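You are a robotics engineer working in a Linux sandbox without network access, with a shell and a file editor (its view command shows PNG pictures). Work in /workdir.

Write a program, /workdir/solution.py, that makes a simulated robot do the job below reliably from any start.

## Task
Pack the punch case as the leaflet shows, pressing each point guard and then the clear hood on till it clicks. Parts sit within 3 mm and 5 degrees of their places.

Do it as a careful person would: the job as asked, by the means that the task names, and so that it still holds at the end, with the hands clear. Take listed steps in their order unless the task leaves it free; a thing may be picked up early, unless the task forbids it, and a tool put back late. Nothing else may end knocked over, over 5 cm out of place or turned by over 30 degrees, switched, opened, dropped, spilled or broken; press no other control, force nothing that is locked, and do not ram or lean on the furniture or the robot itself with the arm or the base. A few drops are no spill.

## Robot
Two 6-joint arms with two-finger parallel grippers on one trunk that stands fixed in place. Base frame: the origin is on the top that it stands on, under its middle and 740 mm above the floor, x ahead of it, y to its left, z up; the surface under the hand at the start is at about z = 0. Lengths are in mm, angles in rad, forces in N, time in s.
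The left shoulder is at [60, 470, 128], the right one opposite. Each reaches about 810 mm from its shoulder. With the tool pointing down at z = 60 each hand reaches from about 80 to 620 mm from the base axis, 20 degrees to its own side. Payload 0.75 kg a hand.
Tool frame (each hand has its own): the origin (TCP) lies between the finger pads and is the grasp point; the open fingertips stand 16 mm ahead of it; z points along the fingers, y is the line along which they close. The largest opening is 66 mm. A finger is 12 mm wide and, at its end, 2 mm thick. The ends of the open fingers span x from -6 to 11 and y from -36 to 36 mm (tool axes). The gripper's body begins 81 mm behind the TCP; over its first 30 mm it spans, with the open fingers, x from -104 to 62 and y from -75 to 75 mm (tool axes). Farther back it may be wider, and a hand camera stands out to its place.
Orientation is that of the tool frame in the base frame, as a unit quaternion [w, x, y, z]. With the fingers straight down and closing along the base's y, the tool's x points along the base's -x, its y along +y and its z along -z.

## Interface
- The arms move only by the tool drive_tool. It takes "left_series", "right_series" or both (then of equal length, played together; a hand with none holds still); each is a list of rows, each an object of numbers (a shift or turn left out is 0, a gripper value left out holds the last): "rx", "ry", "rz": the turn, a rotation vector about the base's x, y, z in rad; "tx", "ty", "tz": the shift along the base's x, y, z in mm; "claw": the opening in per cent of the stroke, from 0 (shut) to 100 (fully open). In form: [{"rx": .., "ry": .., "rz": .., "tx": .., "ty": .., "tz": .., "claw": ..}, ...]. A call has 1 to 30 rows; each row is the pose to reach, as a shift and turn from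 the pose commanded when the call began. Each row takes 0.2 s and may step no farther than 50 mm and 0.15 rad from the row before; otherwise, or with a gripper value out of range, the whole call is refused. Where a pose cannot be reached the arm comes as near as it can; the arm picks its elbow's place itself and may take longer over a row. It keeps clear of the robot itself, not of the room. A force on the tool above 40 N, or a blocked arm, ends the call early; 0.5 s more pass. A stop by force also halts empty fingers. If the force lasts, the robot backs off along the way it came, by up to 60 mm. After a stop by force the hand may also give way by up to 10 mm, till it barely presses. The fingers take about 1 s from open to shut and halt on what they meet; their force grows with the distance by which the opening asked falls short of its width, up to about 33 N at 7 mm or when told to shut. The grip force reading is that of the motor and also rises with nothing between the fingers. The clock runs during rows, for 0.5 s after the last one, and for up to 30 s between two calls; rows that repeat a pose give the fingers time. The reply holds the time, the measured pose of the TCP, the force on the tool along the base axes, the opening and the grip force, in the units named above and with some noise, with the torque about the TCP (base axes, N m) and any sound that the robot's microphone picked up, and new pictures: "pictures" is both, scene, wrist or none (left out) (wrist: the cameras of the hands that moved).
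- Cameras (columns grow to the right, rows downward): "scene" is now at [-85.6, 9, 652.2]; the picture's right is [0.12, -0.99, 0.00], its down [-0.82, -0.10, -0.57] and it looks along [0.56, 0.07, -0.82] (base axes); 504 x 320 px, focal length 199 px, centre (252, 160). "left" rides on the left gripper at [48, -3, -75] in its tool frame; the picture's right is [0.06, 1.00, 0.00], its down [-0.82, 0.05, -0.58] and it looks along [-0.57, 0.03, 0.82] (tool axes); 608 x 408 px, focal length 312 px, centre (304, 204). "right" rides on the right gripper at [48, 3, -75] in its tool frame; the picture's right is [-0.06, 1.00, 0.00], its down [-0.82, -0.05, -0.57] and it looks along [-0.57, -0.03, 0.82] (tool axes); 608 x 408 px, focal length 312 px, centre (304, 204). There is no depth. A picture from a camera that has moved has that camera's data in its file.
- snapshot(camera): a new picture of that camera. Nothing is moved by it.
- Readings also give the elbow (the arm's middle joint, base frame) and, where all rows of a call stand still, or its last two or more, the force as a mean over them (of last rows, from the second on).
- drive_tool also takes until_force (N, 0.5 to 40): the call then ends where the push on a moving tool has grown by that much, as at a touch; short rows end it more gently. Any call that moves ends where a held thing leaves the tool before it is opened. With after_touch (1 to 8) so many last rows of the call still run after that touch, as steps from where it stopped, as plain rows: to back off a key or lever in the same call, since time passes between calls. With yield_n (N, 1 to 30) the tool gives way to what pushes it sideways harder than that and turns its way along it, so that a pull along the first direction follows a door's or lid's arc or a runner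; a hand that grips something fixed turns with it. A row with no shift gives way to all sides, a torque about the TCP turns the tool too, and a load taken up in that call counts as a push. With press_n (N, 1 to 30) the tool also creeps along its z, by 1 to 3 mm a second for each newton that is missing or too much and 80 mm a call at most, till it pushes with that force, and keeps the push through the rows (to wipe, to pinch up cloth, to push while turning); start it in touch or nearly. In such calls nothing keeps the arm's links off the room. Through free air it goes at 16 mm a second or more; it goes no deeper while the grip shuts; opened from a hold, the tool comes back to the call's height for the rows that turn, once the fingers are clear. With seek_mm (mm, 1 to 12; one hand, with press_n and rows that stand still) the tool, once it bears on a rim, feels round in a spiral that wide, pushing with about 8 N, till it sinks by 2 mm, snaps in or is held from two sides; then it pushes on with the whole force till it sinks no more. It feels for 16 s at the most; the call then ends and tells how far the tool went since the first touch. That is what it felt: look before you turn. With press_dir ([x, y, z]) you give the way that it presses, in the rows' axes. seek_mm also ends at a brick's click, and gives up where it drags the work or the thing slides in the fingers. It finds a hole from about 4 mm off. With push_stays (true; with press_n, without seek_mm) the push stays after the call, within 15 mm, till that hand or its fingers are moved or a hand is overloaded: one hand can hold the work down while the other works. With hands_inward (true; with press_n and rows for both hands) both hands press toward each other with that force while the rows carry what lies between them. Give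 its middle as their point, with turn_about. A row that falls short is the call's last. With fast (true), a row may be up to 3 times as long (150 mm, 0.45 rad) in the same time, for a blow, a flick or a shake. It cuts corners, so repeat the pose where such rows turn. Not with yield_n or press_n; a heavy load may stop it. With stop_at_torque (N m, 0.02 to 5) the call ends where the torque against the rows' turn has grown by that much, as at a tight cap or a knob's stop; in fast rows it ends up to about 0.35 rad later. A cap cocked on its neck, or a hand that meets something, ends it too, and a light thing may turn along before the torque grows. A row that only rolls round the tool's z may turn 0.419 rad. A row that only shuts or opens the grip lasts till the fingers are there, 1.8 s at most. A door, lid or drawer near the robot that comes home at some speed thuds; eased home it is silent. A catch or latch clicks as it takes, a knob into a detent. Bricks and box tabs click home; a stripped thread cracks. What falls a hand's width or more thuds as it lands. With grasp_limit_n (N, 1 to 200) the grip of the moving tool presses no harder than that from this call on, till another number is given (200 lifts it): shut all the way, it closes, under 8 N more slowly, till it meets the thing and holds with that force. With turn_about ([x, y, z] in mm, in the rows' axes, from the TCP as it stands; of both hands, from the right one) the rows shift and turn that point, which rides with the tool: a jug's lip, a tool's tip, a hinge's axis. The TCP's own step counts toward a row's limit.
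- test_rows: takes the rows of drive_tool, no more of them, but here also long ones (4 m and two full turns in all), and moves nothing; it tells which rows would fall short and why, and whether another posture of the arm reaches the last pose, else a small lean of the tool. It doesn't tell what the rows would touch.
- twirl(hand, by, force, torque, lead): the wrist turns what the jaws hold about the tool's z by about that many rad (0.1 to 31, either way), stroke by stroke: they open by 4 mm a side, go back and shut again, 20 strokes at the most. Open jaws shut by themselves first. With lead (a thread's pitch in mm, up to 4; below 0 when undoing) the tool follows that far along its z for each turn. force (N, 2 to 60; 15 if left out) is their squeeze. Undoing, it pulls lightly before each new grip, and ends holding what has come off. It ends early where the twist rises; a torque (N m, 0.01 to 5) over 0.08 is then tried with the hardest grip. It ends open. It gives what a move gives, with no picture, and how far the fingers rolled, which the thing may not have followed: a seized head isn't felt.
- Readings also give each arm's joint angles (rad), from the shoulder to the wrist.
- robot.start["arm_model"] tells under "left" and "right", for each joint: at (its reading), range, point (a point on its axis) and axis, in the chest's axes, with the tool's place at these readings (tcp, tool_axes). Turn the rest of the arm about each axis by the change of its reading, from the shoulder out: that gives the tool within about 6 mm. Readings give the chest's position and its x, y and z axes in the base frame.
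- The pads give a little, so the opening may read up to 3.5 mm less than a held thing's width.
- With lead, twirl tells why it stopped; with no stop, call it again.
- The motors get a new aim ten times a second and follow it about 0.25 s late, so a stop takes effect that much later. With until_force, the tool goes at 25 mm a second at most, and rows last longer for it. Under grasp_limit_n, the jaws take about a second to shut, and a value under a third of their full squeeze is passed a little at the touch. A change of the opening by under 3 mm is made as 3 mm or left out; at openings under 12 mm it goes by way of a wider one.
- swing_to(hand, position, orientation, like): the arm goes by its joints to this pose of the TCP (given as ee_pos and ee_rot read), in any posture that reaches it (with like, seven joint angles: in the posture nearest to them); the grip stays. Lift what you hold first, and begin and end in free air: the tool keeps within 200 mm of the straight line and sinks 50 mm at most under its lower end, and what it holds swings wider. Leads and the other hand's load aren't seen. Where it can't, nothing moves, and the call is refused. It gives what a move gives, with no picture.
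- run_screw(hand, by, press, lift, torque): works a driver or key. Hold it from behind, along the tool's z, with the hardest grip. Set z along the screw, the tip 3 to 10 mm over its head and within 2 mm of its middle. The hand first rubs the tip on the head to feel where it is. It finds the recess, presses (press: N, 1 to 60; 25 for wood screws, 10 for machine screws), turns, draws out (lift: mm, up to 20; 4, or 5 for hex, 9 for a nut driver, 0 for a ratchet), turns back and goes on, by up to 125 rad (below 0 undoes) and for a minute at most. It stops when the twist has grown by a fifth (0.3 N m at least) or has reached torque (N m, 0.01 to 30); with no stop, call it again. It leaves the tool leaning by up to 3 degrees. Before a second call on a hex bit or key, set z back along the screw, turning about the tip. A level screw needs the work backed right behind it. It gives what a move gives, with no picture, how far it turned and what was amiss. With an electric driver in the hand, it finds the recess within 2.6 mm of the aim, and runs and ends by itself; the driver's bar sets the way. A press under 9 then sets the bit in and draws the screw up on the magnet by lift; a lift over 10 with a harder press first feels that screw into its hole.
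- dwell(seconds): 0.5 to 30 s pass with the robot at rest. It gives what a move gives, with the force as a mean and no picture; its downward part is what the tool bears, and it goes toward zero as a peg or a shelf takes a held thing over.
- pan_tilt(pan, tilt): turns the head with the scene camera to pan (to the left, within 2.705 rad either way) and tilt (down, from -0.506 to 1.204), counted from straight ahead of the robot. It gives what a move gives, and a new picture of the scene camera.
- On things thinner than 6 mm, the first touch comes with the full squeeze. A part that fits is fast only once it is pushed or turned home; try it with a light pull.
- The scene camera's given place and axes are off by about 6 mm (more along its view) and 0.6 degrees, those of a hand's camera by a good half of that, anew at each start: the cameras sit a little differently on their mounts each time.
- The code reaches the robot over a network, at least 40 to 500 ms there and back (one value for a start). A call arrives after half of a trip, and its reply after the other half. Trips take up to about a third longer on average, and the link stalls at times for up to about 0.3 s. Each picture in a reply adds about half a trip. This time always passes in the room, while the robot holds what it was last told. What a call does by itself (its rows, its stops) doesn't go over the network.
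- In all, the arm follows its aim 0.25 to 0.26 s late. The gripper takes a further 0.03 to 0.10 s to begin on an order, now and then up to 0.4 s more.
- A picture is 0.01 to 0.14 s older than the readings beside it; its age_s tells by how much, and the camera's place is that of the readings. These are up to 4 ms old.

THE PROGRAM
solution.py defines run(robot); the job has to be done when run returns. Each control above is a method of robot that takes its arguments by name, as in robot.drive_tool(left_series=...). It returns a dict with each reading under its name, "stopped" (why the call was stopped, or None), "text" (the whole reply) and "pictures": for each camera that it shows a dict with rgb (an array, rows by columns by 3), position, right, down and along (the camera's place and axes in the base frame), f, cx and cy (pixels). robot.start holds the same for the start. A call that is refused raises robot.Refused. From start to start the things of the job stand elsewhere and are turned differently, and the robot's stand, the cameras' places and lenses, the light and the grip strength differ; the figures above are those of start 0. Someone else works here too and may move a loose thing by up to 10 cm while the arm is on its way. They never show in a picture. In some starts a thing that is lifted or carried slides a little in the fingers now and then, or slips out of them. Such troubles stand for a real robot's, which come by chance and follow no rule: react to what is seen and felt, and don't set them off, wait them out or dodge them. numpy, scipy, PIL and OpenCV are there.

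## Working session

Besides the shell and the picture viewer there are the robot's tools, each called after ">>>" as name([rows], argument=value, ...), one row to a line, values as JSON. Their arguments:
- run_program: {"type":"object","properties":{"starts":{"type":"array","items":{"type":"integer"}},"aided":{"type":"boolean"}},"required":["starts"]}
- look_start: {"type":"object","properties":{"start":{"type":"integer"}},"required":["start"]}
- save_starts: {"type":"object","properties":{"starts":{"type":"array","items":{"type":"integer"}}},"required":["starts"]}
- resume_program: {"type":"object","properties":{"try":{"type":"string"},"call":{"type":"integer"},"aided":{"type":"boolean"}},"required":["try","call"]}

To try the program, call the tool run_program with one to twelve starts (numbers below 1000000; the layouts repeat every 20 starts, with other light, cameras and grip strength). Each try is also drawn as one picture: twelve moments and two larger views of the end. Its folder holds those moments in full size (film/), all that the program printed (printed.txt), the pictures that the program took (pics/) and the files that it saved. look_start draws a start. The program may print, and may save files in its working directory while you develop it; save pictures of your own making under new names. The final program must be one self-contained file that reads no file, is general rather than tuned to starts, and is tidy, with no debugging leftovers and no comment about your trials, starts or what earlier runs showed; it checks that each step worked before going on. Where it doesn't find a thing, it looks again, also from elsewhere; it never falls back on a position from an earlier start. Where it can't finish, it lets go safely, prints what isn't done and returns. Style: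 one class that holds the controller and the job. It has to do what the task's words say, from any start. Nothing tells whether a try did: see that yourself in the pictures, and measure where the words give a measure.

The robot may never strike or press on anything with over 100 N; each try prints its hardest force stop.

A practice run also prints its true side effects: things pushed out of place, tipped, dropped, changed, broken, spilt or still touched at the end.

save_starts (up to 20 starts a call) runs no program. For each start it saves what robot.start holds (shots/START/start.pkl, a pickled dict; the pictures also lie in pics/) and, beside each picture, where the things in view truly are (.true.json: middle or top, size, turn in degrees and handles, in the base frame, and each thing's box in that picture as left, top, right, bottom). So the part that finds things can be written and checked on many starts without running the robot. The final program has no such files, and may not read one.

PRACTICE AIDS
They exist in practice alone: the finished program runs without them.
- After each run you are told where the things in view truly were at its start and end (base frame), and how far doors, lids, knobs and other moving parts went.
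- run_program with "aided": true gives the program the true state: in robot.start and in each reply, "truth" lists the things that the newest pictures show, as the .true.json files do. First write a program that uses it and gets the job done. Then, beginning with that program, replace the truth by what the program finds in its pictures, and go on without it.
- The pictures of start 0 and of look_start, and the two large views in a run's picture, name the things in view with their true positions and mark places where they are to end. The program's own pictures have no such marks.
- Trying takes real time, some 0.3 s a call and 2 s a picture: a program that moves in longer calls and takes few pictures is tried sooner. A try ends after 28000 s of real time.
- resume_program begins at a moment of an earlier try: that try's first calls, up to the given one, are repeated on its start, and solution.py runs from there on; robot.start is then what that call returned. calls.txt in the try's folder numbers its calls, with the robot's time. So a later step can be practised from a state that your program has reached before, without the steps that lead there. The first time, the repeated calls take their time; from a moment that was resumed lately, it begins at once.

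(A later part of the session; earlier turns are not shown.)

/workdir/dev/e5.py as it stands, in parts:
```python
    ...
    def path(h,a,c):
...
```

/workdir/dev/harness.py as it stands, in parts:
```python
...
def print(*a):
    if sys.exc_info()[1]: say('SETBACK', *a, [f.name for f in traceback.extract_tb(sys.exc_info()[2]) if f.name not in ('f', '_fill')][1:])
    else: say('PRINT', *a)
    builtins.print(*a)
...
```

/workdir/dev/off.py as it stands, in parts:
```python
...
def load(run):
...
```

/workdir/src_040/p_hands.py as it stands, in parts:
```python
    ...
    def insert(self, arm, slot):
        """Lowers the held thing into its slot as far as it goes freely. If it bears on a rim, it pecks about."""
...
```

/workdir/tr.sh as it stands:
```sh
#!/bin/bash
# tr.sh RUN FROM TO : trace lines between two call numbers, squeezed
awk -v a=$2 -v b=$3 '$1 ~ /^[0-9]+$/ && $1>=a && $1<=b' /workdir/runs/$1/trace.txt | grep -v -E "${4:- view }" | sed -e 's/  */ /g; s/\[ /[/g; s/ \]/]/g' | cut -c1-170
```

```bash
cd /workdir && wc -l src/*.py && grep -n "def " src/*.py | cut -c1-140 && sed -n 485,495p runs/040_start97/calls.txt | cut -c1-300
```

```text
    17 src/a_head.py
   245 src/b_geom.py
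   269 src/c_view.py
   141 src/d_room.py
    33 src/e_colour.py
   278 src/f_things.py
   263 src/g_find.py
   126 src/h_grasp.py
   250 src/m_motion.py
   114 src/n_look.py
    99 src/o_stock.py
   314 src/p_hands.py
   137 src/r_hood.py
   156 src/t_job.py
     4 src/z_run.py
  2446 total
src/b_geom.py:4:def norm(v):
src/b_geom.py:8:def unit(v):
src/b_geom.py:13:def cross(a, b):
src/b_geom.py:20:def turn(vector):
src/b_geom.py:28:def turn_of(matrix):
src/b_geom.py:32:def back(matrix):
src/b_geom.py:36:def apply(matrix, vector):
src/b_geom.py:40:def angle(a, b):
src/b_geom.py:44:def spin(a, i, j):
src/b_geom.py:53:def rot_x(a):
src/b_geom.py:57:def rot_y(a):
src/b_geom.py:61:def rot_z(a):
src/b_geom.py:65:def heading(a):
src/b_geom.py:69:def tool_axes(yaw, lean=0.0):
src/b_geom.py:74:def align(a, b):
src/b_geom.py:79:def frame_of(axis):
src/b_geom.py:85:def grid(*values):
src/b_geom.py:104:def shoulder(hand):
src/b_geom.py:108:def forward(hand, q):
src/b_geom.py:123:def jacobian(hand, q):
src/b_geom.py:128:def inverse(hand, tcp, axes):
src/b_geom.py:142:def joint_room(q):
src/b_geom.py:147:def read_joints(hand, reply):
src/b_geom.py:158:def true_arm(arm, q, fit=None):
src/b_geom.py:167:def true_camera(arm, q, fit=None):
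src/b_geom.py:173:def joints_for(arm, tcp, axes):
src/b_geom.py:180:def camera_slope(arm, q):
src/b_geom.py:201:def droop(hand, q):
src/b_geom.py:208:def paced(hand, start, end, step=38.0):
src/b_geom.py:219:def in_short_steps(aims):
src/b_geom.py:230:def best_nudge(slope, miss, scatter):
src/c_view.py:4:def project(view, points):
src/c_view.py:9:def depth(view, points):
src/c_view.py:13:def sample(image, pixels):
src/c_view.py:25:def in_sight(view, pixels):
src/c_view.py:30:def visible(view, points, blockers=()):
src/c_view.py:38:def new_view(picture):
src/c_view.py:46:def finger_mask(arm, opening):
src/c_view.py:60:def normals_in(view, points, tangents):
src/c_view.py:67:def peaks(response, offsets):
src/c_view.py:83:def fixed_edges():
src/c_view.py:93:    def rectangle(x0, x1, y0, y1, z, kind, counts):
src/c_view.py:110:def ring_mask(view):
src/c_view.py:120:def edge_shades(rgb):
src/c_view.py:126:def edges_in(view, margin=0):
src/c_view.py:136:def rough_turn(view, reach):
src/c_view.py:159:def locate_camera(view, spread, reaches):
src/c_view.py:202:def locate_world(view):
src/c_view.py:234:def sight_of(arm, view):
src/c_view.py:257:def recalibrate(arm):
src/d_room.py:4:def box(centre, half, axes=np.eye(3)):
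src/d_room.py:8:def rod(start, end, radius):
src/d_room.py:13:def gap_to(solid, points):
src/d_room.py:22:def hides(solid, eye, points):
src/d_room.py:41:def off_floor(solids):
src/d_room.py:45:def standing_on_base(world, rods):
src/d_room.py:49:def pedestals(*tiers):
src/d_room.py:53:def robot_stand(world):
src/d_room.py:59:def out_of_bounds(world):
src/d_room.py:78:def finger_balls(opening):
src/d_room.py:85:def arm_balls(pose, tool_balls):
src/d_room.py:93:def arm_solids(pose, opening):
src/d_room.py:105:def clearance(pose, tool_balls, solids, enough=40.0):
src/d_room.py:122:def detour(start, goal, free, random):
src/d_room.py:124:    def nearest(tree, q):
src/e_colour.py:11:def board_colour(view):
src/e_colour.py:19:def balanced(view, pixels):
src/e_colour.py:23:def shares(rgb):
src/f_things.py:21:def new_thing(kind, centre, axes):
src/f_things.py:25:def slot(kind, y, z, entry, steps, free=None, on=None):
src/f_things.py:41:def lies(thing):
src/f_things.py:45:def lengthwise(hood):
src/f_things.py:51:def rest_spread(thing):
src/f_things.py:57:def skin(thing):
src/f_things.py:61:def top_of(thing):
src/f_things.py:65:def solids_of(thing):
src/f_things.py:74:def skin_of(kind):
src/f_things.py:82:def held_balls(kind, centre, axes):
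src/f_things.py:91:def ground(points, fixtures=FIXTURES):
src/f_things.py:106:def cylinder_outline(eye, centre, axis, radius, half, rim):
src/f_things.py:123:def box_edges(size, step):
src/f_things.py:139:def outline(kind, centre, axes, eye):
src/f_things.py:161:def steps_in(inner, outer, colours):
src/f_things.py:167:def evidence(kind, centres, axes, views):
src/f_things.py:183:def likeness(kind, centres, axes, views):
src/f_things.py:188:def cover(kind, centres, axes, views):
src/f_things.py:206:def fit_pose(thing, views, spread, reaches, blockers):
src/f_things.py:254:def spread_of(turns, shifts, axes=np.eye(3)):
src/f_things.py:260:def hollowness(guard, views, blockers):
src/g_find.py:5:def views_of(points, views, blockers, count):
src/g_find.py:11:def freshness(ways, point, views):
src/g_find.py:16:def summits(height, least, size):
src/g_find.py:22:def find_leaflet(views):
src/g_find.py:24:    def poses(x, y, yaw):
src/g_find.py:37:def hood_near(centre, yaw, lying, views, blockers):
src/g_find.py:42:    def poses(centre, yaw, way, shift, turned):
src/g_find.py:67:def find_hood(views, leaflet, blockers):
src/g_find.py:92:def closed_side(hood, views, blockers):
src/g_find.py:103:        def behind(at, half):
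src/g_find.py:116:def rest_poses(kind, spot, tilt):
src/g_find.py:128:def can_rest(kind, centres, axes, solids):
src/g_find.py:138:def identify(spot, options, views, solids):
src/g_find.py:161:def rests(kinds, *tilts):
src/g_find.py:171:def paint_out(views, thing):
src/g_find.py:181:def spots_of(colour, height, views, blockers):
src/g_find.py:200:def find_parts(views, solids):
src/g_find.py:202:    def taken(point, things):
src/g_find.py:224:def held_part(part, tool, views, blockers, neighbours):
src/g_find.py:232:    def score(centres, axes):
src/g_find.py:235:    def fitted(centre, axes, slack):
src/g_find.py:255:def held_hood(hood, tool, view):
src/h_grasp.py:9:def holds_of(kind):
src/h_grasp.py:11:    def family(width, axes, deep, grip_at, worth, roll_step, aside=0.0):
src/h_grasp.py:31:def tool_for(centre, axes, hold_centre, hold_axes):
src/h_grasp.py:37:def way_out(axes):
src/h_grasp.py:42:def stances(arm, pose, holds, solids, slack=0.0, chance=lambda shape: 0.0):
src/h_grasp.py:64:def best_move(here, there):
src/h_grasp.py:76:def lowest_pose(place):
src/h_grasp.py:91:def swing_of(hood, top, spot=None):
src/h_grasp.py:110:def pinch_pose(hand, pinch, rows, out=0.0):
src/h_grasp.py:119:def swings_free(pinch, swing):
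src/m_motion.py:18:    def __init__(self, robot):
src/m_motion.py:28:    def new_arm(self, hand):
src/m_motion.py:38:    def other(self, arm):
src/m_motion.py:43:    def note(self, reply):
src/m_motion.py:50:    def drive(self, aims, opening=None, pictures=None, **limits):
src/m_motion.py:75:    def leads(self, arm, path):
src/m_motion.py:84:    def follow(self, arm, path, free=True, **options):
src/m_motion.py:99:    def grip(self, arm, opening, **options):
src/m_motion.py:104:    def straight(self, arm, tcp, axes, step=6.0, start=None):
src/m_motion.py:112:    def slide(self, arm, tcp, axes, step=6.0, **options):
src/m_motion.py:118:    def slope(self, arm, q, point):
src/m_motion.py:124:    def push(self, arm, q, point, force):
src/m_motion.py:128:    def settle(self, arm, tcp, axes, point=np.zeros(3), level=0.5, height=1.0, tilt=1.2 * DEG, tries=8):
src/m_motion.py:149:    def scenery(self, *without):
src/m_motion.py:157:    def solids(self, arm, *without):
src/m_motion.py:164:    def in_hand(self, arm):
src/m_motion.py:170:    def balls(self, arm, opening=None):
src/m_motion.py:175:    def room(self, arm, q, balls=None, solids=None):
src/m_motion.py:184:    def route(self, arm, goal, margin, opening=None, search=False):
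src/m_motion.py:190:        def raised(q, height):
src/m_motion.py:193:        def tucked(q):
src/m_motion.py:196:        def shortfall(corners):
src/m_motion.py:219:    def travel(self, arm, goal, margin=16.0, opening=None, pictures=None, corners=None):
src/m_motion.py:235:    def renew_aim(self, arm):
src/m_motion.py:246:    def park(self, arm):
src/n_look.py:3:    def find_world(self):
src/n_look.py:15:    def view_from(self, arm):
src/n_look.py:34:    def picture(self, arm):
src/n_look.py:38:    def lookouts(self, arm, targets, distances, margin):
src/n_look.py:51:    def look_from(self, arm, q, corners=None):
src/n_look.py:55:    def vantages(self, arm, thing, points, distances, merit, margin):
src/n_look.py:68:    def look_at(self, arms, thing, distances, merit, margin=22, points=None):
src/n_look.py:79:    def look_round(self, thing, views):
src/n_look.py:85:    def survey(self, arm, count):
src/n_look.py:94:        def shown(view):
src/o_stock.py:3:    def take_stock(self):
src/o_stock.py:34:    def believed(self, parts):
src/o_stock.py:40:    def find_in(self, index, views):
src/o_stock.py:52:    def still_there(self, thing, views, *without):
src/o_stock.py:57:    def inspect(self, part):
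src/o_stock.py:62:        def merit(ways):
src/o_stock.py:88:    def inspect_hood(self):
src/p_hands.py:4:    def chance(self, shape):
src/p_hands.py:8:    def choices(self, thing, pose, *without):
src/p_hands.py:14:    def ease(self, thing, pose, *without):
src/p_hands.py:18:    def free_spots(self, thing, count, along=np.zeros(3)):
src/p_hands.py:35:    def resting_places(self, thing):
src/p_hands.py:45:    def plan(self, thing, slot, *without):
src/p_hands.py:62:    def plan_shift(self, guard, *without):
src/p_hands.py:90:    def target(self, arm, places):
src/p_hands.py:102:    def hover(self, arm, tcp, axes, **options):
src/p_hands.py:111:    def close_on(self, thing, move, squeeze):
src/p_hands.py:130:    def shift(self, guard, move):
src/p_hands.py:142:    def take(self, thing, move):
src/p_hands.py:161:    def see_hold(self, arm, views):
src/p_hands.py:170:    def glance(self, arm):
src/p_hands.py:174:    def watch(self, arm):
src/p_hands.py:186:    def dip(self, arm, q, depth):
src/p_hands.py:190:    def lower(self, arm, depth):
src/p_hands.py:194:    def descend(self, arm, depth):
src/p_hands.py:201:    def over(self, arm, target, height):
src/p_hands.py:205:    def height(self, arm, target):
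src/p_hands.py:208:    def sink(self, arm, target, heights):
src/p_hands.py:215:    def bring(self, arm, choices, height):
src/p_hands.py:231:    def set_down(self, arm, place=None):
src/p_hands.py:242:    def insert(self, arm, slot):
src/p_hands.py:272:    def let_go(self, arm):
src/p_hands.py:280:    def touch(self, point, depth):
src/p_hands.py:295:    def fingertip(self, arm, point=FINGERTIP):
src/p_hands.py:299:    def rise(self, arm, height):
src/p_hands.py:303:    def press(self, thing, slot):
src/r_hood.py:4:    def upright_hood(self):
src/r_hood.py:16:    def closed_on_top(self, hood):
src/r_hood.py:21:            def merit(ways):
src/r_hood.py:33:    def best_pinch(self, swing, solids):
src/r_hood.py:48:    def swings(self, hood, top, spots):
src/r_hood.py:68:    def plan_swing(self, hood):
src/r_hood.py:79:    def both(self, pinch, rows, forces, out=0.0):
src/r_hood.py:92:    def swing_hood(self, hood, swing):
src/r_hood.py:106:        def holds():
src/r_hood.py:127:    def level_hood(self, slot):
src/t_job.py:4:    def next_part(self, kind):
src/t_job.py:20:    def make_room(self, thing, slot):
src/t_job.py:29:    def move_aside(self, thing, crowded):
src/t_job.py:46:    def relocate(self, thing, move):
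src/t_job.py:54:    def elbow_room(self, thing, place):
src/t_job.py:59:    def check(self, index):
src/t_job.py:68:    def fetch(self, index):
src/t_job.py:89:    def fill(self, index):
src/t_job.py:106:    def come_clear(self, arm):
src/t_job.py:117:    def let_down(self, arm):
src/t_job.py:123:    def recover(self):
src/t_job.py:130:    def attempt(self, step, *things):
src/t_job.py:139:    def advance(self):
src/t_job.py:147:    def pack(self):
src/z_run.py:3:def run(robot):
485 1800.6 s drive_tool
486 1802.5 s drive_tool
487 1804.3 s drive_tool
488 1807.0 s drive_tool
489 1809.8 s drive_tool
490 1811.9 s drive_tool
491 1813.3 s drive_tool
492 1816.5 s drive_tool
493 1817.9 s drive_tool
494 1821.1 s drive_tool
495 1826.7 s drive_tool
```

```bash
cd /workdir && ./tr.sh 040_start97 440 700 | head -120
```

```text
440 IN 11 True [-0.47 0.02 -0.2] tilt 0.3 sup 0.84/53
440 === slot 12
442 inspected canister [117.15 -205.96 35.93] [-0. -0. 1.] 0.83
442 MOVE canister right w33 lean 0 wd 22 direct
445 settle 0.41 [-0.35 0.51 -0.22]
448 settle 0.31 [-0.01 -0.18 0.22]
449 grip 0 -> 20.6 33.0
450 grip 0 -> 20.6 33.0
451 hold n1 False d [0. 0. 0.] turn [0. 0. 0.] sup 0.82/96 open 20.6
452 hold n1 False d [0. 0. 0.] turn [0. 0. 0.] sup 0.82/96 open 20.6
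455 hold n2 False d [0.2 0. -0.5] turn [-0.2 -0. 0.] sup 0.82/36 open 20.6
460 settle 0.66 [0.18 0.03 -0.25]
461 lower 11.3 foot [-0.66 -87.8 33.52] tilt 1.7 F [0.9, 3.1, -2.2]
463 sunk [-0.12 -0.55 -0.1] tilt 0.1 [-0.9, -0.3, -2.2]
465 grip 33.2 -> 33.5 0.1
468 IN 12 True [0.12 -0.57 0.32] tilt 0.2 sup 0.66/27
468 === slot 13
473 hood [124.17 76.8 36.46] [1. 0.08 0.] yaw 4.3 sup 1.23
478 closed False -1.2482098763158103
478 SWING [0. 0. 30.5] [116. 40. 83. 0. 1. 0.5] {'roll': 22, 'lean': 35, 'skew': -20, 'twist': 90, 'tip': 0}
480 still hood True 2 0.62/115
483 settle 0.66 [0.73 -0.3 -0.14]
487 settle 0.65 [0.77 -0.1 -0.19]
488 both (0, 0) [93.76 74.49 36.44 0.08 0. -0.5] [86.73 181.18 37.07] [101.45 -33.26 36.64] gap 215.0 [-1.8, 0.4, -2.5] [-0.1, -0.7, 0.0]
489 both (0, 9.5) [93.76 74.49 36.44 0.08 0. -0.5] [86.69 181.03 36.58] [103.12 -32.84 36.68] gap 214.5 [-5.9, 12.8, -2.2] [2.4, -9.5, -3.0]
490 STOPPED stopped in row 7 (left hand): the force on the tool passed its limit at 40 N (the readings are from after the stop); the commanded pose is now the measured on
490 SETBACK setback: stopped in row 7 (left hand): the force on the tool passed its limit at 40 N (the readings are from after the stop); the commanded pose is now the me
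491 grip 77.0 -> 66.0 0.1
493 grip 77.0 -> 66.0 0.0
523 stock leaflet [266. 0. 135.] [0.5 0. 0.9] 0.82
523 stock hood [116. 76. 37.] [1. -0. 0.] 1.01
523 === slot 13
528 hood [116.71 77.93 36.8] [1. -0. -0.] yaw -0.3 sup 0.96
533 closed True 0.38135531228154207
533 SWING [0. 0. 30.5] [100. -40. 83. 0. 1. -0.5] {'roll': 22, 'lean': 35, 'skew': 20, 'twist': -90, 'tip': 7}
536 still hood True 2 0.68/144
538 settle 0.54 [0.48 -0.44 0.36]
540 settle 0.52 [0.03 0.46 0.5]
541 both (0, 0) [147.21 77.78 36.74 -0. 0. 0.5] [147.21 184.87 36.56] [148.12 -30.27 38.07] gap 215.1 [-1.7, 0.7, -1.8] [6.6, 2.3, 3.6]
542 both (0, 9.5) [147.21 77.78 36.74 -0. 0. 0.5] [148.99 185.06 36.68] [147.64 -29.78 37.02] gap 214.8 [1.3, 11.0, -0.6] [-3.4, -13.4, -2.3]
543 both (9.5, 9.5) [147.21 77.78 99.44 -0. 1. 0.5] [147.71 184.68 97.15] [146.74 -29.7 94.67] gap 214.4 [-8.1, 14.6, -5.7] [-1.1, -12.4, -4.2]
544 both (9.5, 9.5) [100. -40. 99.44 0. 1. -0.5] [102.69 68.36 97.57] [101.27 -146.8 98.42] gap 215.2 [-2.8, 16.9, -4.2] [6.7, -6.8, 1.5]
545 both (9.5, 9.5) [100. -40. 83. 0. 1. -0.5] [101.92 67.2 82.36] [102.07 -147.84 81.49] gap 215.0 [-4.1, 15.3, -3.6] [8.9, -7.1, 1.6]
546 both (9.5, 9.5) [100. -40. 79. 0. 1. -0.5] [103.03 67.43 81.51] [102.67 -147.53 81.11] gap 215.0 [-5.3, 19.4, -3.5] [4.4, -9.7, 1.3]
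547 both (9.5, 9.5) [100. -40. 75. 0. 1. -0.5] [104.05 67.12 81.31] [103.95 -147.73 80.65] gap 214.8 [6.3, 5.5, 9.9] [2.5, -14.3, 4.7]
548 both (9.5, 0) [100. -40. 80.98 0. 1. -0.5] [101.14 67.22 81.59] [101.85 -148.11 80.64] gap 215.3 [3.0, -2.5, -0.4] [5.2, 0.5, -0.3]
549 both (0, 0) [100. -40. 80.98 0. 1. -0.5] [99.24 81.35 78.38] [99.51 -160.1 82.] gap 241.5 [-4.3, 4.1, -4.7] [3.8, 2.9, 0.3]
560 hood [99.65 -40.16 51.79] [-0. 0. 1.] yaw 0.2 sup 0.99
564 settle 0.59 [-0.47 -0.05 0.82]
565 touch [99.65 -40.16 92.29] 8 [100.15 -40.27 93.29]
566 closed True False
566 MOVE hood right w38 lean 0 wd 51 direct
568 still hood True 1 0.68/37
569 settle 0.34 [-0.31 0.32 1.02]
573 settle 0.69 [0.2 0.51 0.23]
574 grip 0 -> 50.8 32.6
575 grip 0 -> 50.8 32.8
576 hold n1 False d [0. 0. 0.] turn [0. 0. 0.] sup 0.00/0 open 50.8
578 hold n1 False d [0. 0. 0.] turn [0. 0. 0.] sup 0.00/0 open 50.8
580 hold n1 False d [0. 0. 0.] turn [0. 0. 0.] sup 0.00/0 open 50.8
580 settle 0.97 [0.89 0.76 1.98]
582 hold n1 False d [0. 0. 0.] turn [0. 0. 0.] sup 0.00/0 open 50.8
584 settle 1.12 [-0.25 0.25 0.42]
585 lower 10.6 foot [-0.46 -0.66 35.82] tilt 0.9 F [1.8, 4.3, -1.0]
589 sunk [-0.37 -0.4 1.35] tilt 0.1 [2.4, 6.2, -2.1]
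591 grip 62.0 -> 61.9 0.1
595 settle 0.97 [-0.35 -0.69 -0.14]
596 touch [0. 40. 115.] -3 [0.49 41.24 119.08]
602 descended [-0.76 44.1 101.9] [-7.0, 14.7, -4.5]
603 levelled
606 IN 13 True [-0.4 -0.28 -0.99] tilt 0.5 sup 0.62/153
611 settle 0.25 [0.07 -0.19 0.05]
612 touch [-0.71 -0.48 102.] 1 [-0.58 -0.6 100.97]
613 tip [-0.6 -0.65 100.88] [5.2, 8.5, 8.1] lag [0. 11. 9. 1. -2. -1.]
614 tip [-0.55 -0.47 100.79] [7.2, 13.5, 16.3] lag [0. 24. 10. 1. 4. -1.]
615 tip [-0.63 -0.63 100.88] [4.9, 8.0, 16.9] lag [0. 35. 16. 1. 3. -1.]
616 tip [-0.77 -0.91 100.86] [2.0, 1.6, 21.0] lag [0. 45. 22. 1. 1. -1.]
617 TEXT heard: snap
617 tip [-0.67 -0.95 100.13] [1.4, 0.9, 22.9] lag [0. 55. 26. 2. 3. -1.]
618 tip [-1.12 -1.57 99.95] [-0.7, -1.9, -3.5] lag [0. -6. -3. 1. -1. -1.]
622 IN 13 True [-0.06 0.27 -2.33] tilt 0.4 sup 0.52/147
625 PRINT the case is packed
625 real 1905 cpu 280
```

```bash
cd /workdir && cat dev/t97.py && python3 dev/t97.py 040_start97 left 486 494; cat src/r_hood.py
```

```text
from off import *
R=load(sys.argv[1]);a=R.arms[HANDS.index(sys.argv[2])];a.world=R.world
for n in range(int(sys.argv[3]),int(sys.argv[4])):
    nm,_,e=R.log[n]
    if a.hand+'_opening' not in e: continue
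    q=read_joints(a.hand,e);T=true_arm(a,q);aim=e.get('_aims',[None,None])[HANDS.index(a.hand)]
    print(n,nm,T.tcp,(1000*q).round(),None if aim is None else (1000*(aim-q-droop(a.hand,q))).round(),e[a.hand+'_ft_force'])
486 drive_tool [ 74.3  170.46  68.06] [ 624.  269. 1889.  733.  792. -225.] [ 1.  2.  2. -0. -5.  2.] [-1.4, -0.1, -2.1]
487 drive_tool [ 74.36 170.49  68.31] [ 624.  269. 1889.  733.  792. -225.] [ 1.  3.  2. -0. -4.  2.] [-1.6, 1.7, -1.6]
488 drive_tool [ 75.43 163.66  67.14] [ 646.  278. 1874.  702.  769. -185.] [ 3.  2. -0.  1. -2.  5.] [-1.8, 0.4, -2.5]
489 drive_tool [ 75.59 163.39  66.66] [ 648.  278. 1875.  700.  765. -175.] [ 20.  -1. -10.  16.  -1. -10.] [-5.9, 12.8, -2.2]
490 drive_tool [ 75.69 164.58  75.02] [ 647.  264. 1859.  668.  794. -140.] [ 0. 20.  5. -3.  1.  4.] [1.1, 1.3, 2.1]
491 drive_tool [ 75.68 164.45  75.05] [ 647.  264. 1859.  670.  794. -141.] [ 0. 20.  5. -5.  2.  5.] [1.1, 0.6, 1.7]
492 drive_tool [ 86.47 182.5  121.13] [ 591.  181. 1814.  627.  912. -112.] [ 0.  8. 11. -8. -2.  9.] [5.7, -2.5, 0.2]
493 drive_tool [ 86.41 182.46 121.11] [ 592.  181. 1814.  627.  911. -112.] [-0.  8. 10. -8. -1.  9.] [6.0, -3.3, -0.4]

    # ------------------------------------------------------------ standing the hood up

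    def upright_hood(self):
        """Finds the hood, and turns it over till it stands on its open side."""
        for _ in range(7):
            hood = self.inspect_hood()
            if not hood.facing:
                hood.axes = hood.axes @ rot_y(0 if self.closed_on_top(hood) else np.pi)
                hood.facing = True
            if hood.axes[2, 2] > 0.9:
                return hood
            self.swing_hood(hood, self.plan_swing(hood))
        raise RuntimeError("the hood cannot be stood up")

    def closed_on_top(self, hood):
        """Whether the hood's z points to its closed side: felt if it stands, else judged from its sides."""
        if lies(hood):
            views = hood.views

            def merit(ways):
                return np.abs(ways @ hood.axes[:, 2]) * ways[:, 2] * (0.1 + freshness(ways, hood.centre, views))

            for _ in range(3):
                views += filter(None, [self.look_at(self.arms, hood, (220, 320), merit)])
            return closed_side(hood, views, off_floor(self.scenery(hood))) > 0
        top = hood.centre + HOOD.half * UP
        arm = self.touch(top, 8)
        closed = self.fingertip(arm)[2] > top[2] - 4
        self.rise(arm, 40)
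        return closed == (hood.axes[2, 2] > 0)

    def best_pinch(self, swing, solids):
        """The way to hold the hands that leaves the most room for this swing of the hood, with its worth."""
        rows, ends, best = np.vstack(swing.legs)[::4], np.array([swing.legs[0][0], swing.legs[-1][-1]]), (-np.inf, None)
        for pinch in PINCHES:
            cost = 5 * (pinch.lean + abs(pinch.skew) + abs(pinch.tip)) - 30 * pinch.roll - self.chance(())
            q = [np.vstack([joints_for(arm, *pinch_pose(arm.hand, pinch, some, out)[:2]) for some, out in
                            ((rows, 0), (ends, 15), (ends + 50 * RISE, 15))]) for arm in self.arms]
            least, needed = min(14, 100 * joint_room(np.array(q)).min() + 5), max(3, best[0] + cost)
            for arm, path in zip(self.arms, q):
                if least > needed:
                    least = min(least, self.room(arm, path, self.balls(arm, STROKE), solids).min())
            if least > needed and swings_free(pinch, swing):
                best = (least - cost, pinch)
        return best

    def swings(self, hood, top, spots):
        """The ways to bring this face of the hood to the top and the hood to one of the spots, with their worth."""
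        solids, plans = self.scenery(hood) + out_of_bounds(self.world), []
        fitted = self.choices(hood, lowest_pose(SLOTS[LAST]))
        for spot in spots:
            swing = swing_of(hood, top, spot)
            rows, balls = np.vstack(swing.legs), held_balls(HOOD, -swing.pivot, np.eye(3))
            middles = rows[:, None, :3] + balls[:, :3] @ back(swing.axes(rows))
            room = np.min([gap_to(solid, middles) - balls[:, 3] for solid in off_floor(solids)], (0, 2))
            if room.min() < -4 or room[rows[:, 4] == 1].min() < 4 or np.ptp(ground(middles[-1])) > 0:
                continue
            worth, swing.pinch = self.best_pinch(swing, solids)
            if swing.pinch:
                standing = Bag(centre=rows[-1, :3] * [1, 1, 0] + (ground(rows[-1, :3]) + HOOD.half) * UP,
                               axes=rot_z(rows[-1, 3]))
                onward = best_move(self.choices(hood, standing), fitted)
                worth += 0.4 * (min(onward.worth, 25) if onward else -20) - 0.01 * norm(rows[-1, :2] - rows[0, :2])
                plans.append((worth + 0.6 * min(room[-1], 30), swing))
        return plans

    def plan_swing(self, hood):
        """The best quarter turn of the hood towards upright; with no room for one, a move to a better spot."""
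        tops, anywhere = [UP] if lies(hood) else np.array([[1.0, 0, 0], [-1.0, 0, 0]]), (None, *STANDING_SPOTS)
        elsewhere = STANDING_SPOTS[norm((STANDING_SPOTS - hood.centre)[:, :2]) > 30]
        plans = ([plan for top in tops for plan in self.swings(hood, top, anywhere)]
                 or self.swings(hood, np.round(hood.axes[2]), elsewhere)
                 or (lies(hood) and self.swings(hood, -UP, anywhere)))
        if not plans:
            raise RuntimeError("no room to take the hood by its ends")
        return max(plans, key=lambda plan: plan[0])[1]

    def both(self, pinch, rows, forces, out=0.0):
        """Takes both hands along rows of the pivot's way, squeezing with these forces. Returns where the pads are."""
        aims, corners, forces = [], [], np.interp(np.arange(len(rows) + 4), [0, len(rows)], forces)
        for arm in self.arms:
            tcp, axes, corner = pinch_pose(arm.hand, pinch, rows, out)
            path, inward = joints_for(arm, tcp, axes), SIDE[arm.hand] * rot_z(rows[:, 3])[..., 1]
            pushes = np.array([self.push(arm, q, corner, way) for q, way in zip(path, inward)])
            aims.append((arm, self.leads(arm, path)[0] + forces[:, None] * pushes[[0, *range(len(rows)), -1, -1, -1]]))
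            corners.append(corner)
        if not self.drive(aims):
            raise RuntimeError(self.trouble)
        return np.array([self.fingertip(arm, corner) for arm, corner in zip(self.arms, corners)])

    def swing_hood(self, hood, swing):
        """Lifts the hood between the hands, so that it swings round, and lowers it till it stands."""
        pinch, row, views = swing.pinch, swing.legs[0][0], []
        for arm in self.arms:
            self.hover(arm, *pinch_pose(arm.hand, pinch, row + 50 * RISE, 15)[:2], opening=STROKE, pictures="wrist")
            views.append(self.view_from(arm))
        if not self.still_there(hood, views):
            raise RuntimeError("the hood is not where it was")
        for arm in self.arms:
            self.slide(arm, *pinch_pose(arm.hand, pinch, row + 2 * RISE, 12)[:2])
            self.settle(arm, *pinch_pose(arm.hand, pinch, row, 7), 1.2, 1.2, 2 * DEG)
        self.both(pinch, np.array([row] * 6), (0, 0), np.linspace(6, 0, 6)[:, None])
        pads = self.both(pinch, np.array([row] * 6), (0, SQUEEZE))

        def holds():
            return abs(norm(pads[0] - pads[1]) - 2 * HOOD.size[1]) < 6

        for leg in swing.legs:
            if holds():
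                pads, row = self.both(pinch, leg, (SQUEEZE, SQUEEZE)), leg[-1]
        while holds() and (pads[:, 2] - row[2]).min() < 5 and row[2] > ground(row[:3]) + 20:
            pads, row = self.both(pinch, np.linspace(row, row - 4 * RISE, 3), (SQUEEZE, SQUEEZE)), row - 4 * RISE
        held, row = holds(), np.r_[row[:2], pads[:, 2].mean(), row[3:]]
        self.both(pinch, np.array([row] * 4), (SQUEEZE, 0))
        self.both(pinch, np.array([row] * 6), (0, 0), np.linspace(1, 15, 6)[:, None])
        if held:
            end = swing.legs[-1][-1]
            self.hood = new_thing(HOOD, end[:3] - swing.axes(end) @ swing.pivot, swing.axes(end))
            self.hood.facing = lies(self.hood)
        for arm in self.arms:
            arm.aim_known = False
            self.slide(arm, *pinch_pose(arm.hand, pinch, row + 50 * RISE, 15)[:2])
        if not held:
            raise RuntimeError("the hood is not between the hands")

    def level_hood(self, slot):
        """Feels whether one end of the hood rides on the foot, and if so wiggles it that way till it drops."""
        top = slot.centre + [0, 40, HOOD.half]
        arm = self.touch(top + 14 * UP, -3)
        self.descend(arm, 23)
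        proud, now, steps = self.fingertip(arm)[2] - top[2], true_arm(arm, arm.q), np.arange(1, 25)
        if proud > 4.5:
            shifts = np.c_[3 * np.sin(steps * np.pi / 4), 0.6 * steps * np.sign(proud - slot.entry / 2), 0 * steps]
            aims = self.leads(arm, joints_for(arm, now.tcp + shifts, now.axes))[0]
            self.drive([(arm, aims + self.push(arm, arm.q, FINGERTIP, -10 * UP))])
        self.rise(arm, 35)
```

```bash
cd /workdir && cat src/m_motion.py
```

```text
# ---------------------------------------------------------------- the controller and the job

SAFE_HEIGHT, PATIENCE = 110.0, 6
LIGHT_GRIP, FULL_GRIP = 8, 200
PECKS = np.vstack([size * heading(np.array(ways) * DEG)[:, :2] for size, ways in
                   ((0, (0, 0)), (1.4, (0, 180, 60, 240, 120, 300)), (2.6, (0, 180, 90, 270, 45, 225, 135, 315)))])
PARKED = np.array([0.5, -0.83, 2.0, 0.0, 1.9, 0.0])


class Packer:
    """Drives both arms, keeps track of what lies where, and packs the case.

    A step that cannot go on as planned raises RuntimeError. The hands then come clear, the table
    is looked over anew, and the job goes on from what is seen.
    """

    def __init__(self, robot):
        self.robot, self.troubles = robot, (RuntimeError, robot.Refused, np.linalg.LinAlgError, ValueError)
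        self.random = np.random.default_rng(0)
        self.reply, self.trouble = robot.start, None
        self.world = Bag(origin=np.zeros(3), axes=np.eye(3))
        self.arms = [self.new_arm(hand) for hand in HANDS]
        self.leaflet, self.hood, self.loose, self.packed = None, None, [], {}
        self.views, self.done, self.hood_put_on = [], set(), False
        self.clicks, self.setbacks, self.slack = 0, 0, 0

    def new_arm(self, hand):
        start = self.robot.start
        q, lens = read_joints(hand, start), new_view(start["pictures"][hand])
        a = forward(hand, q)
        return Bag(hand=hand, world=self.world, q=q, aim=q, aim_known=False, sag=np.zeros(6), way=np.zeros(6),
                   friction=FRICTION.copy(), opening=start[hand + "_opening"], held=None, hold=None,
                   gain=np.ones(3, np.float32), board_colours=[],
                   lens=lens, lens_at=(lens.at - a.tcp) @ a.axes, lens_axes=a.axes.T @ lens.axes,
                   fit=np.zeros(18), spread=np.diag(CALIBRATION_SPREAD ** 2), sights=[])

    def other(self, arm):
        return self.arms[arm is self.arms[0]]

    # ------------------------------------------------------------ moving

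    def note(self, reply):
        """Takes in the readings of a reply."""
        for arm in self.arms:
            arm.q, arm.opening = read_joints(arm.hand, reply), reply[arm.hand + "_opening"]
        self.reply = reply
        self.clicks += any(sound in str(reply.get("heard")) for sound in ("snap", "click"))

    def drive(self, aims, opening=None, pictures=None, **limits):
        """Plays rows of joint aims, given as (arm, rows) pairs. False if the call was stopped."""
        aims = in_short_steps(aims)
        done, count = 0, len(aims[0][1])
        while done < count:
            series, size = {}, 30
            for arm, rows in aims:
                now, then = forward(arm.hand, arm.aim), forward(arm.hand, rows[done:done + 30])
                series[arm.hand] = np.c_[then.tcp - now.tcp, turn_of(then.axes @ now.axes.T)]
                size = min(size, np.r_[norm(series[arm.hand][:, 3:]) > 2.0, True].argmax())
            options = {"pictures": pictures} if pictures and done + size == count else {}
            claw = {} if opening is None else {"claw": float(np.clip(100 * opening / STROKE, 0, 100))}
            for hand, rows in series.items():
                options[hand + "_series"] = [dict(zip(("tx", "ty", "tz", "rx", "ry", "rz"), row), **claw)
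                                             for row in rows[:size].tolist()]
            self.note(self.robot.drive_tool(**options, **limits))
            done += size
            self.trouble = self.reply["stopped"] or ("out of reach" in self.reply["text"] and "the arm falls short")
            for arm, rows in aims:
                arm.aim = arm.q if self.trouble else rows[done - 1]
                arm.aim_known &= not self.trouble
            if self.trouble:
                return False
        return True

    def leads(self, arm, path):
        """Aims that lead each joint along the path against its friction, then let it rest."""
        steps, way = np.diff(np.vstack([arm.q, path]), axis=0), np.zeros((len(path) + 1, 6))
        for i, step in enumerate(steps):
            way[i + 1] = np.where(np.abs(step) > 2e-5, np.sign(step), way[i])
        path = np.vstack([arm.q, path, [path[-1]] * 3])
        lead = np.vstack([way[1], way[1:], way[-1], way[-1], np.zeros(6)]) * arm.friction
        return path + droop(arm.hand, path) + arm.sag + lead, way[-1]

    def follow(self, arm, path, free=True, **options):
        """Takes the joints along a path. In free air the miss at its end teaches the next move."""
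        path = np.atleast_2d(path)
        (aims, way), far = self.leads(arm, path), np.abs(path[-1] - arm.q).max() > 0.15
        if not self.drive([(arm, aims)], **options):
            raise RuntimeError(self.trouble)
        if free and np.abs(path[-1] - arm.q).max() > 0.06:
            arm.aim_known = False
        if free:
            miss = np.clip(path[-1] - arm.q, -0.02, 0.02)
            arm.sag = np.clip(arm.sag + (0.8 if far else 0.6) * miss, -0.04, 0.04)
            turned = (way * arm.way < 0) & (not far)
            arm.friction = np.clip(arm.friction + 0.2 * miss * way * turned, 0.6 * FRICTION, 1.6 * FRICTION)
        arm.way = np.where(way != 0, way, arm.way)

    def grip(self, arm, opening, **options):
        """Moves the fingers alone."""
        if not self.drive([(arm, np.array([arm.aim] * 3))], opening, **options):
            raise RuntimeError(self.trouble)

    def straight(self, arm, tcp, axes, step=6.0, start=None):
        """Joint rows that take the tool on a straight line."""
        now = true_arm(arm, arm.q if start is None else start)
        twist = turn_of(axes @ now.axes.T)
        count = int(max(norm(tcp - now.tcp) / step, norm(twist) / (0.01 * step))) + 1
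        share = np.arange(1, count + 1)[:, None] / count
        return joints_for(arm, now.tcp + (tcp - now.tcp) * share, turn(twist * share) @ now.axes)

    def slide(self, arm, tcp, axes, step=6.0, **options):
        path = self.straight(arm, tcp, axes, step)
        if joint_room(path).min() < -0.08 or np.abs(np.diff(np.vstack([arm.q, path]), axis=0)).max() > 0.3:
            raise RuntimeError("out of reach")
        self.follow(arm, path, **options)

    def slope(self, arm, q, point):
        """How a point that rides with the tool shifts, and how the tool turns, with each joint."""
        shift, twist = np.split(jacobian(arm.hand, q + arm.fit[:6]).T, 2, axis=1)
        shift, twist = shift @ self.world.axes, twist @ self.world.axes
        return np.c_[shift + cross(twist, true_arm(arm, q).axes @ point), twist].T

    def push(self, arm, q, point, force):
        """How far the aims must lead the joints for a point on the tool to push with this force."""
        return force @ self.slope(arm, q, point)[:3] / STIFFNESS

    def settle(self, arm, tcp, axes, point=np.zeros(3), level=0.5, height=1.0, tilt=1.2 * DEG, tries=8):
        """Nudges a point that rides with the tool to where it would be in this pose of the tool."""
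        weight, sag, held_off = 1 / np.array([level, level, height, tilt, tilt, tilt]), arm.sag, False
        for attempt in range(tries + 1):
            now = true_arm(arm, arm.q)
            miss = np.r_[tcp + (axes - now.axes) @ point - now.tcp, turn_of(axes @ now.axes.T)] * weight
            worst = max(norm(miss[:2]), abs(miss[2]), norm(miss[3:]))
            if worst < 1 + 0.08 * attempt or attempt == tries:
                return worst
            slope = self.slope(arm, arm.q, point)
            if held_off or norm(slope[:3] @ (arm.sag - sag)) > 9 or norm(miss / weight * [1, 1, 1, 80, 80, 80]) > 30:
                arm.sag = sag
                raise RuntimeError("the hand is held off its place")
            goal = arm.q + best_nudge(slope * weight[:, None], miss, SCATTER)
            count = int(np.abs(goal - arm.q).max() / 0.02) + 1
            meant, start = slope[:3] @ (goal - arm.q), arm.q
            self.follow(arm, np.linspace(arm.q, goal, count + 1)[1:])
            held_off = norm(meant) > 8 and meant @ slope[:3] @ (arm.q - start) < 0.15 * meant @ meant

    # ------------------------------------------------------------ keeping clear

    def scenery(self, *without):
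        """All solids but the arms, what they hold, and these things."""
        without += tuple(arm.held for arm in self.arms)
        things = [self.leaflet, self.hood, *self.loose, *self.packed.values()]
        solids = FIXTURES + robot_stand(self.world) + ([] if self.leaflet else [BACK_OF_TABLE])
        return solids + [solid for thing in things if thing and not any(thing is other for other in without)
                         for solid in solids_of(thing)]

    def solids(self, arm, *without):
        """All that this arm has to keep clear of."""
        other = self.other(arm)
        solids = self.scenery(*without) + out_of_bounds(self.world)
        solids += arm_solids(true_arm(other, other.q), other.opening)
        return solids + (solids_of(self.in_hand(other)) if other.held else [])

    def in_hand(self, arm):
        """The held thing, at the pose that the arm now gives it."""
        now = true_arm(arm, arm.q)
        arm.held.centre, arm.held.axes = now.tcp + now.axes @ arm.hold.centre, now.axes @ arm.hold.axes
        return arm.held

    def balls(self, arm, opening=None):
        """The balls that cover the hand and what it holds."""
        balls = [finger_balls(arm.opening if opening is None else opening), GRIPPER]
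        return np.vstack(balls + ([held_balls(arm.held.kind, arm.hold.centre, arm.hold.axes)] if arm.held else []))

    def room(self, arm, q, balls=None, solids=None):
        """The arm's clearance at each of these joint angles; far below zero where it can't go."""
        q = np.atleast_2d(q)
        least, able = np.full(len(q), -99.0), joint_room(q) > -0.08
        if able.any():
            least[able] = clearance(true_arm(arm, q[able]), self.balls(arm) if balls is None else balls,
                                    self.solids(arm) if solids is None else solids)
        return least

    def route(self, arm, goal, margin, opening=None, search=False):
        """Corners of a path in joint space that keeps the margin, except close to its ends; or None."""
        balls, solids = self.balls(arm, max(arm.opening, opening or 0)), self.solids(arm)
        ends = np.array([arm.q, goal])
        tips, end_room = true_arm(arm, ends).tcp, self.room(arm, ends, balls, solids)

        def raised(q, height):
            return q - np.eye(6)[1] * height / max(norm((forward(arm.hand, q).tcp - shoulder(arm.hand))[:2]), 250)

        def tucked(q):
            return np.r_[q[0], -0.5, 1.6, 0.5 * q[3], 1.5, q[5]]

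        def shortfall(corners):
            path = np.vstack([np.linspace(a, b, int(np.abs(b - a).max() / 0.05) + 3)
                              for a, b in zip(corners, corners[1:])])
            away = norm(true_arm(arm, path).tcp[:, None] - tips)
            need = np.minimum(margin, (np.minimum(end_room, margin) - 1.5 + 0.25 * away).min(1))
            return (need - self.room(arm, path, balls, solids)).max()

        centres, radii = arm_balls(true_arm(arm, ends), balls)
        below = (SAFE_HEIGHT - (centres[..., 2] - radii).min(1)) * (norm(tips[1] - tips[0]) > 70)
        vias = [[raised(q, height) for q, height in zip(ends, below) if height > 10], []]
        vias += [[raised(q, height) for q in some] for height in (45, 100, 170) for some in (ends[:1], ends[1:], ends)]
        for height in (0, 60):
            vias += [[raised(arm.q, height), *some, raised(goal, height)]
                     for some in ([tucked((arm.q + goal) / 2)], [tucked(arm.q), tucked(goal)])]
        best = (0.5 * margin, None)
        for via in vias:
            best = min(best, (shortfall([arm.q, *via, goal]), [*via, goal]), key=lambda pair: pair[0])
            if best[0] <= 0:
                break
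        if search and not best[1]:
            return detour(arm.q, goal, lambda *corners: shortfall(corners) < 0.2 * margin, self.random)
        return best[1]

    def travel(self, arm, goal, margin=16.0, opening=None, pictures=None, corners=None):
        """Goes to the joint angles round everything, sending an idle other arm home if it is in the way."""
        corners, other = corners or self.route(arm, goal, margin, opening), self.other(arm)
        if not corners:
            home = not other.held and self.route(other, PARKED, 16, search=True)
            if home:
                self.travel(other, PARKED, corners=home)
            corners = self.route(arm, goal, margin, opening, search=True)
        if not corners:
            raise RuntimeError("no way there")
        path = np.vstack([paced(arm.hand, a, b) for a, b in zip([arm.q] + corners, corners)])
        self.follow(arm, path, opening=opening, pictures=pictures if arm.aim_known else None)
        if not arm.aim_known:
            self.renew_aim(arm)
            self.follow(arm, goal, pictures=pictures)

    def renew_aim(self, arm):
        """Gives the arm an absolute aim, from which the rows of later calls count."""
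        a = forward(arm.hand, arm.aim)
        x, y, z, w = Rotation.from_matrix(a.axes).as_quat().tolist()
        try:
            self.note(self.robot.swing_to(hand=arm.hand, position=a.tcp.tolist(), orientation=[w, x, y, z],
                                          like=np.insert(arm.aim, 2, 0).tolist()))
            arm.aim_known, arm.sag = not self.reply["stopped"], np.zeros(6)
        except self.robot.Refused:
            pass

    def park(self, arm):
        """Sends the arm home unless it holds something."""
        if not arm.held and np.abs(arm.q - PARKED).max() > 0.1:
            self.travel(arm, PARKED)
```

```bash
cd /workdir && ls runs/040_start97/ runs/040_start97/film; ls runs/040_start97/pics | tail -50 | tr '\n' ' '; cat dev/off.py | head -60; python3 - <<'E'
import sys; sys.path.insert(0,'dev')
from off import *
R=load('040_start97')
print(R.log[490][2]['text'])
print(R.log[490][2].get('heard'))
E
```

```text
runs/040_start97/:
calls.txt
film
film.png
log.pkl
pics
printed.txt
solution.py
trace.txt

runs/040_start97/film:
00_0s.png
01_52s.png
02_98s.png
03_218s.png
04_346s.png
05_552s.png
06_770s.png
07_1062s.png
08_1314s.png
09_1623s.png
10_1905s.png
11_2317s.png
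577_right.json 577_right.png 578_right.json 578_right.png 579_right.json 579_right.png 580_right.json 580_right.png 582_right.json 582_right.png 585_right.json 585_right.png 587_left.json 587_left.png 588_right.json 588_right.png 591_left.json 591_left.png 593_left.json 593_left.png 594_right.json 594_right.png 595_left.json 595_left.png 597_right.json 597_right.png 615_right.json 615_right.png 620_left.json 620_left.png 622_right.json 622_right.png 630_right.json 630_right.png 638_right.json 638_right.png 640_right.json 640_right.png 642_right.json 642_right.png 644_right.json 644_right.png 667_left.json 667_left.png 669_right.json 669_right.png 683_right.json 683_right.png 685_left.json 685_left.png import sys,glob,pickle,time
import numpy as np
from PIL import Image
np.set_printoptions(precision=2,suppress=True,linewidth=170)
for f in sorted(glob.glob('/workdir/src/[a-l]_*.py')): exec(compile(open(f).read(),f,'exec'))
exec(compile(''.join(open(f).read() for f in sorted(glob.glob('/workdir/src/[m-y]_*.py'))),'cls','exec'))
def load(run):
    d=sorted(glob.glob(f'/workdir/runs/{run}'))[-1];R=pickle.load(open(d+'/log.pkl','rb'));R.dir=d
    for v in R.shots:
        if v.raw.ndim<3: v.raw=cv2.imdecode(v.raw,1)
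        if not hasattr(v,'screens'): v.screens=[]
        v.arm=R.arms[HANDS.index(v.hand)];v.rgb=cv2.GaussianBlur(v.raw.astype(np.float32)/255,(0,0),.7);v.clear=finger_mask(v.arm,v.opening);v.rings=ring_mask(v)
    for a in R.arms:
        if not hasattr(a,'gain'):a.gain=(BOARD_COLOUR/np.median([c for c in (board_colour(v) for v in R.shots if v.arm is a) if c is not None],0)).astype(np.float32)
    return R
RUNS=[r.split('/')[-1] for r in sorted(glob.glob('/workdir/runs/01[01]_*'))]
clock: 1811.9
left_ee_pos: [367.1, 127.3, 75.9]
left_ee_rot: [0.038, 0.173, 0.945, -0.276]
left_ft_force: [1.1, 1.3, 2.1]
left_moment: [0.17, 0.19, -0.15]
left_opening: 66.0
left_grasp_force: 0.1
left_joint angles: [0.648, 0.265, 0.0, 1.859, 0.668, 0.794, -0.141]
left_elbow: [168.1, 387.9, 402.0]
right_ee_pos: [377.4, -60.1, 71.5]
right_ee_rot: [0.009, -0.268, 0.929, 0.254]
right_ft_force: [1.5, 0.4, 2.8]
right_moment: [-0.2, 0.29, 0.15]
right_opening: 66.0
right_grasp_force: 0.0
right_joint angles: [0.745, 0.475, 0.0, 1.515, 0.553, 0.965, -0.096]
right_elbow: [200.0, -341.1, 368.0]
left joints allow a turn about the tool's z of: [2.793, -3.142]
right joints allow a turn about the tool's z of: [3.142, -2.967]
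chest position: [-0.1, 0.0, 127.9]
chest axes: [[1.0, 0.0, 0.0], [0.0, 1.0, 0.0], [0.0, 0.0, 1.0]]
head pan, tilt: [-0.002, 1.049]
stops so far: 1, the hardest at 40 N
stopped in row 7 (left hand): the force on the tool passed its limit at 40 N (the readings are from after the stop); the commanded pose is now the measured one
None
```

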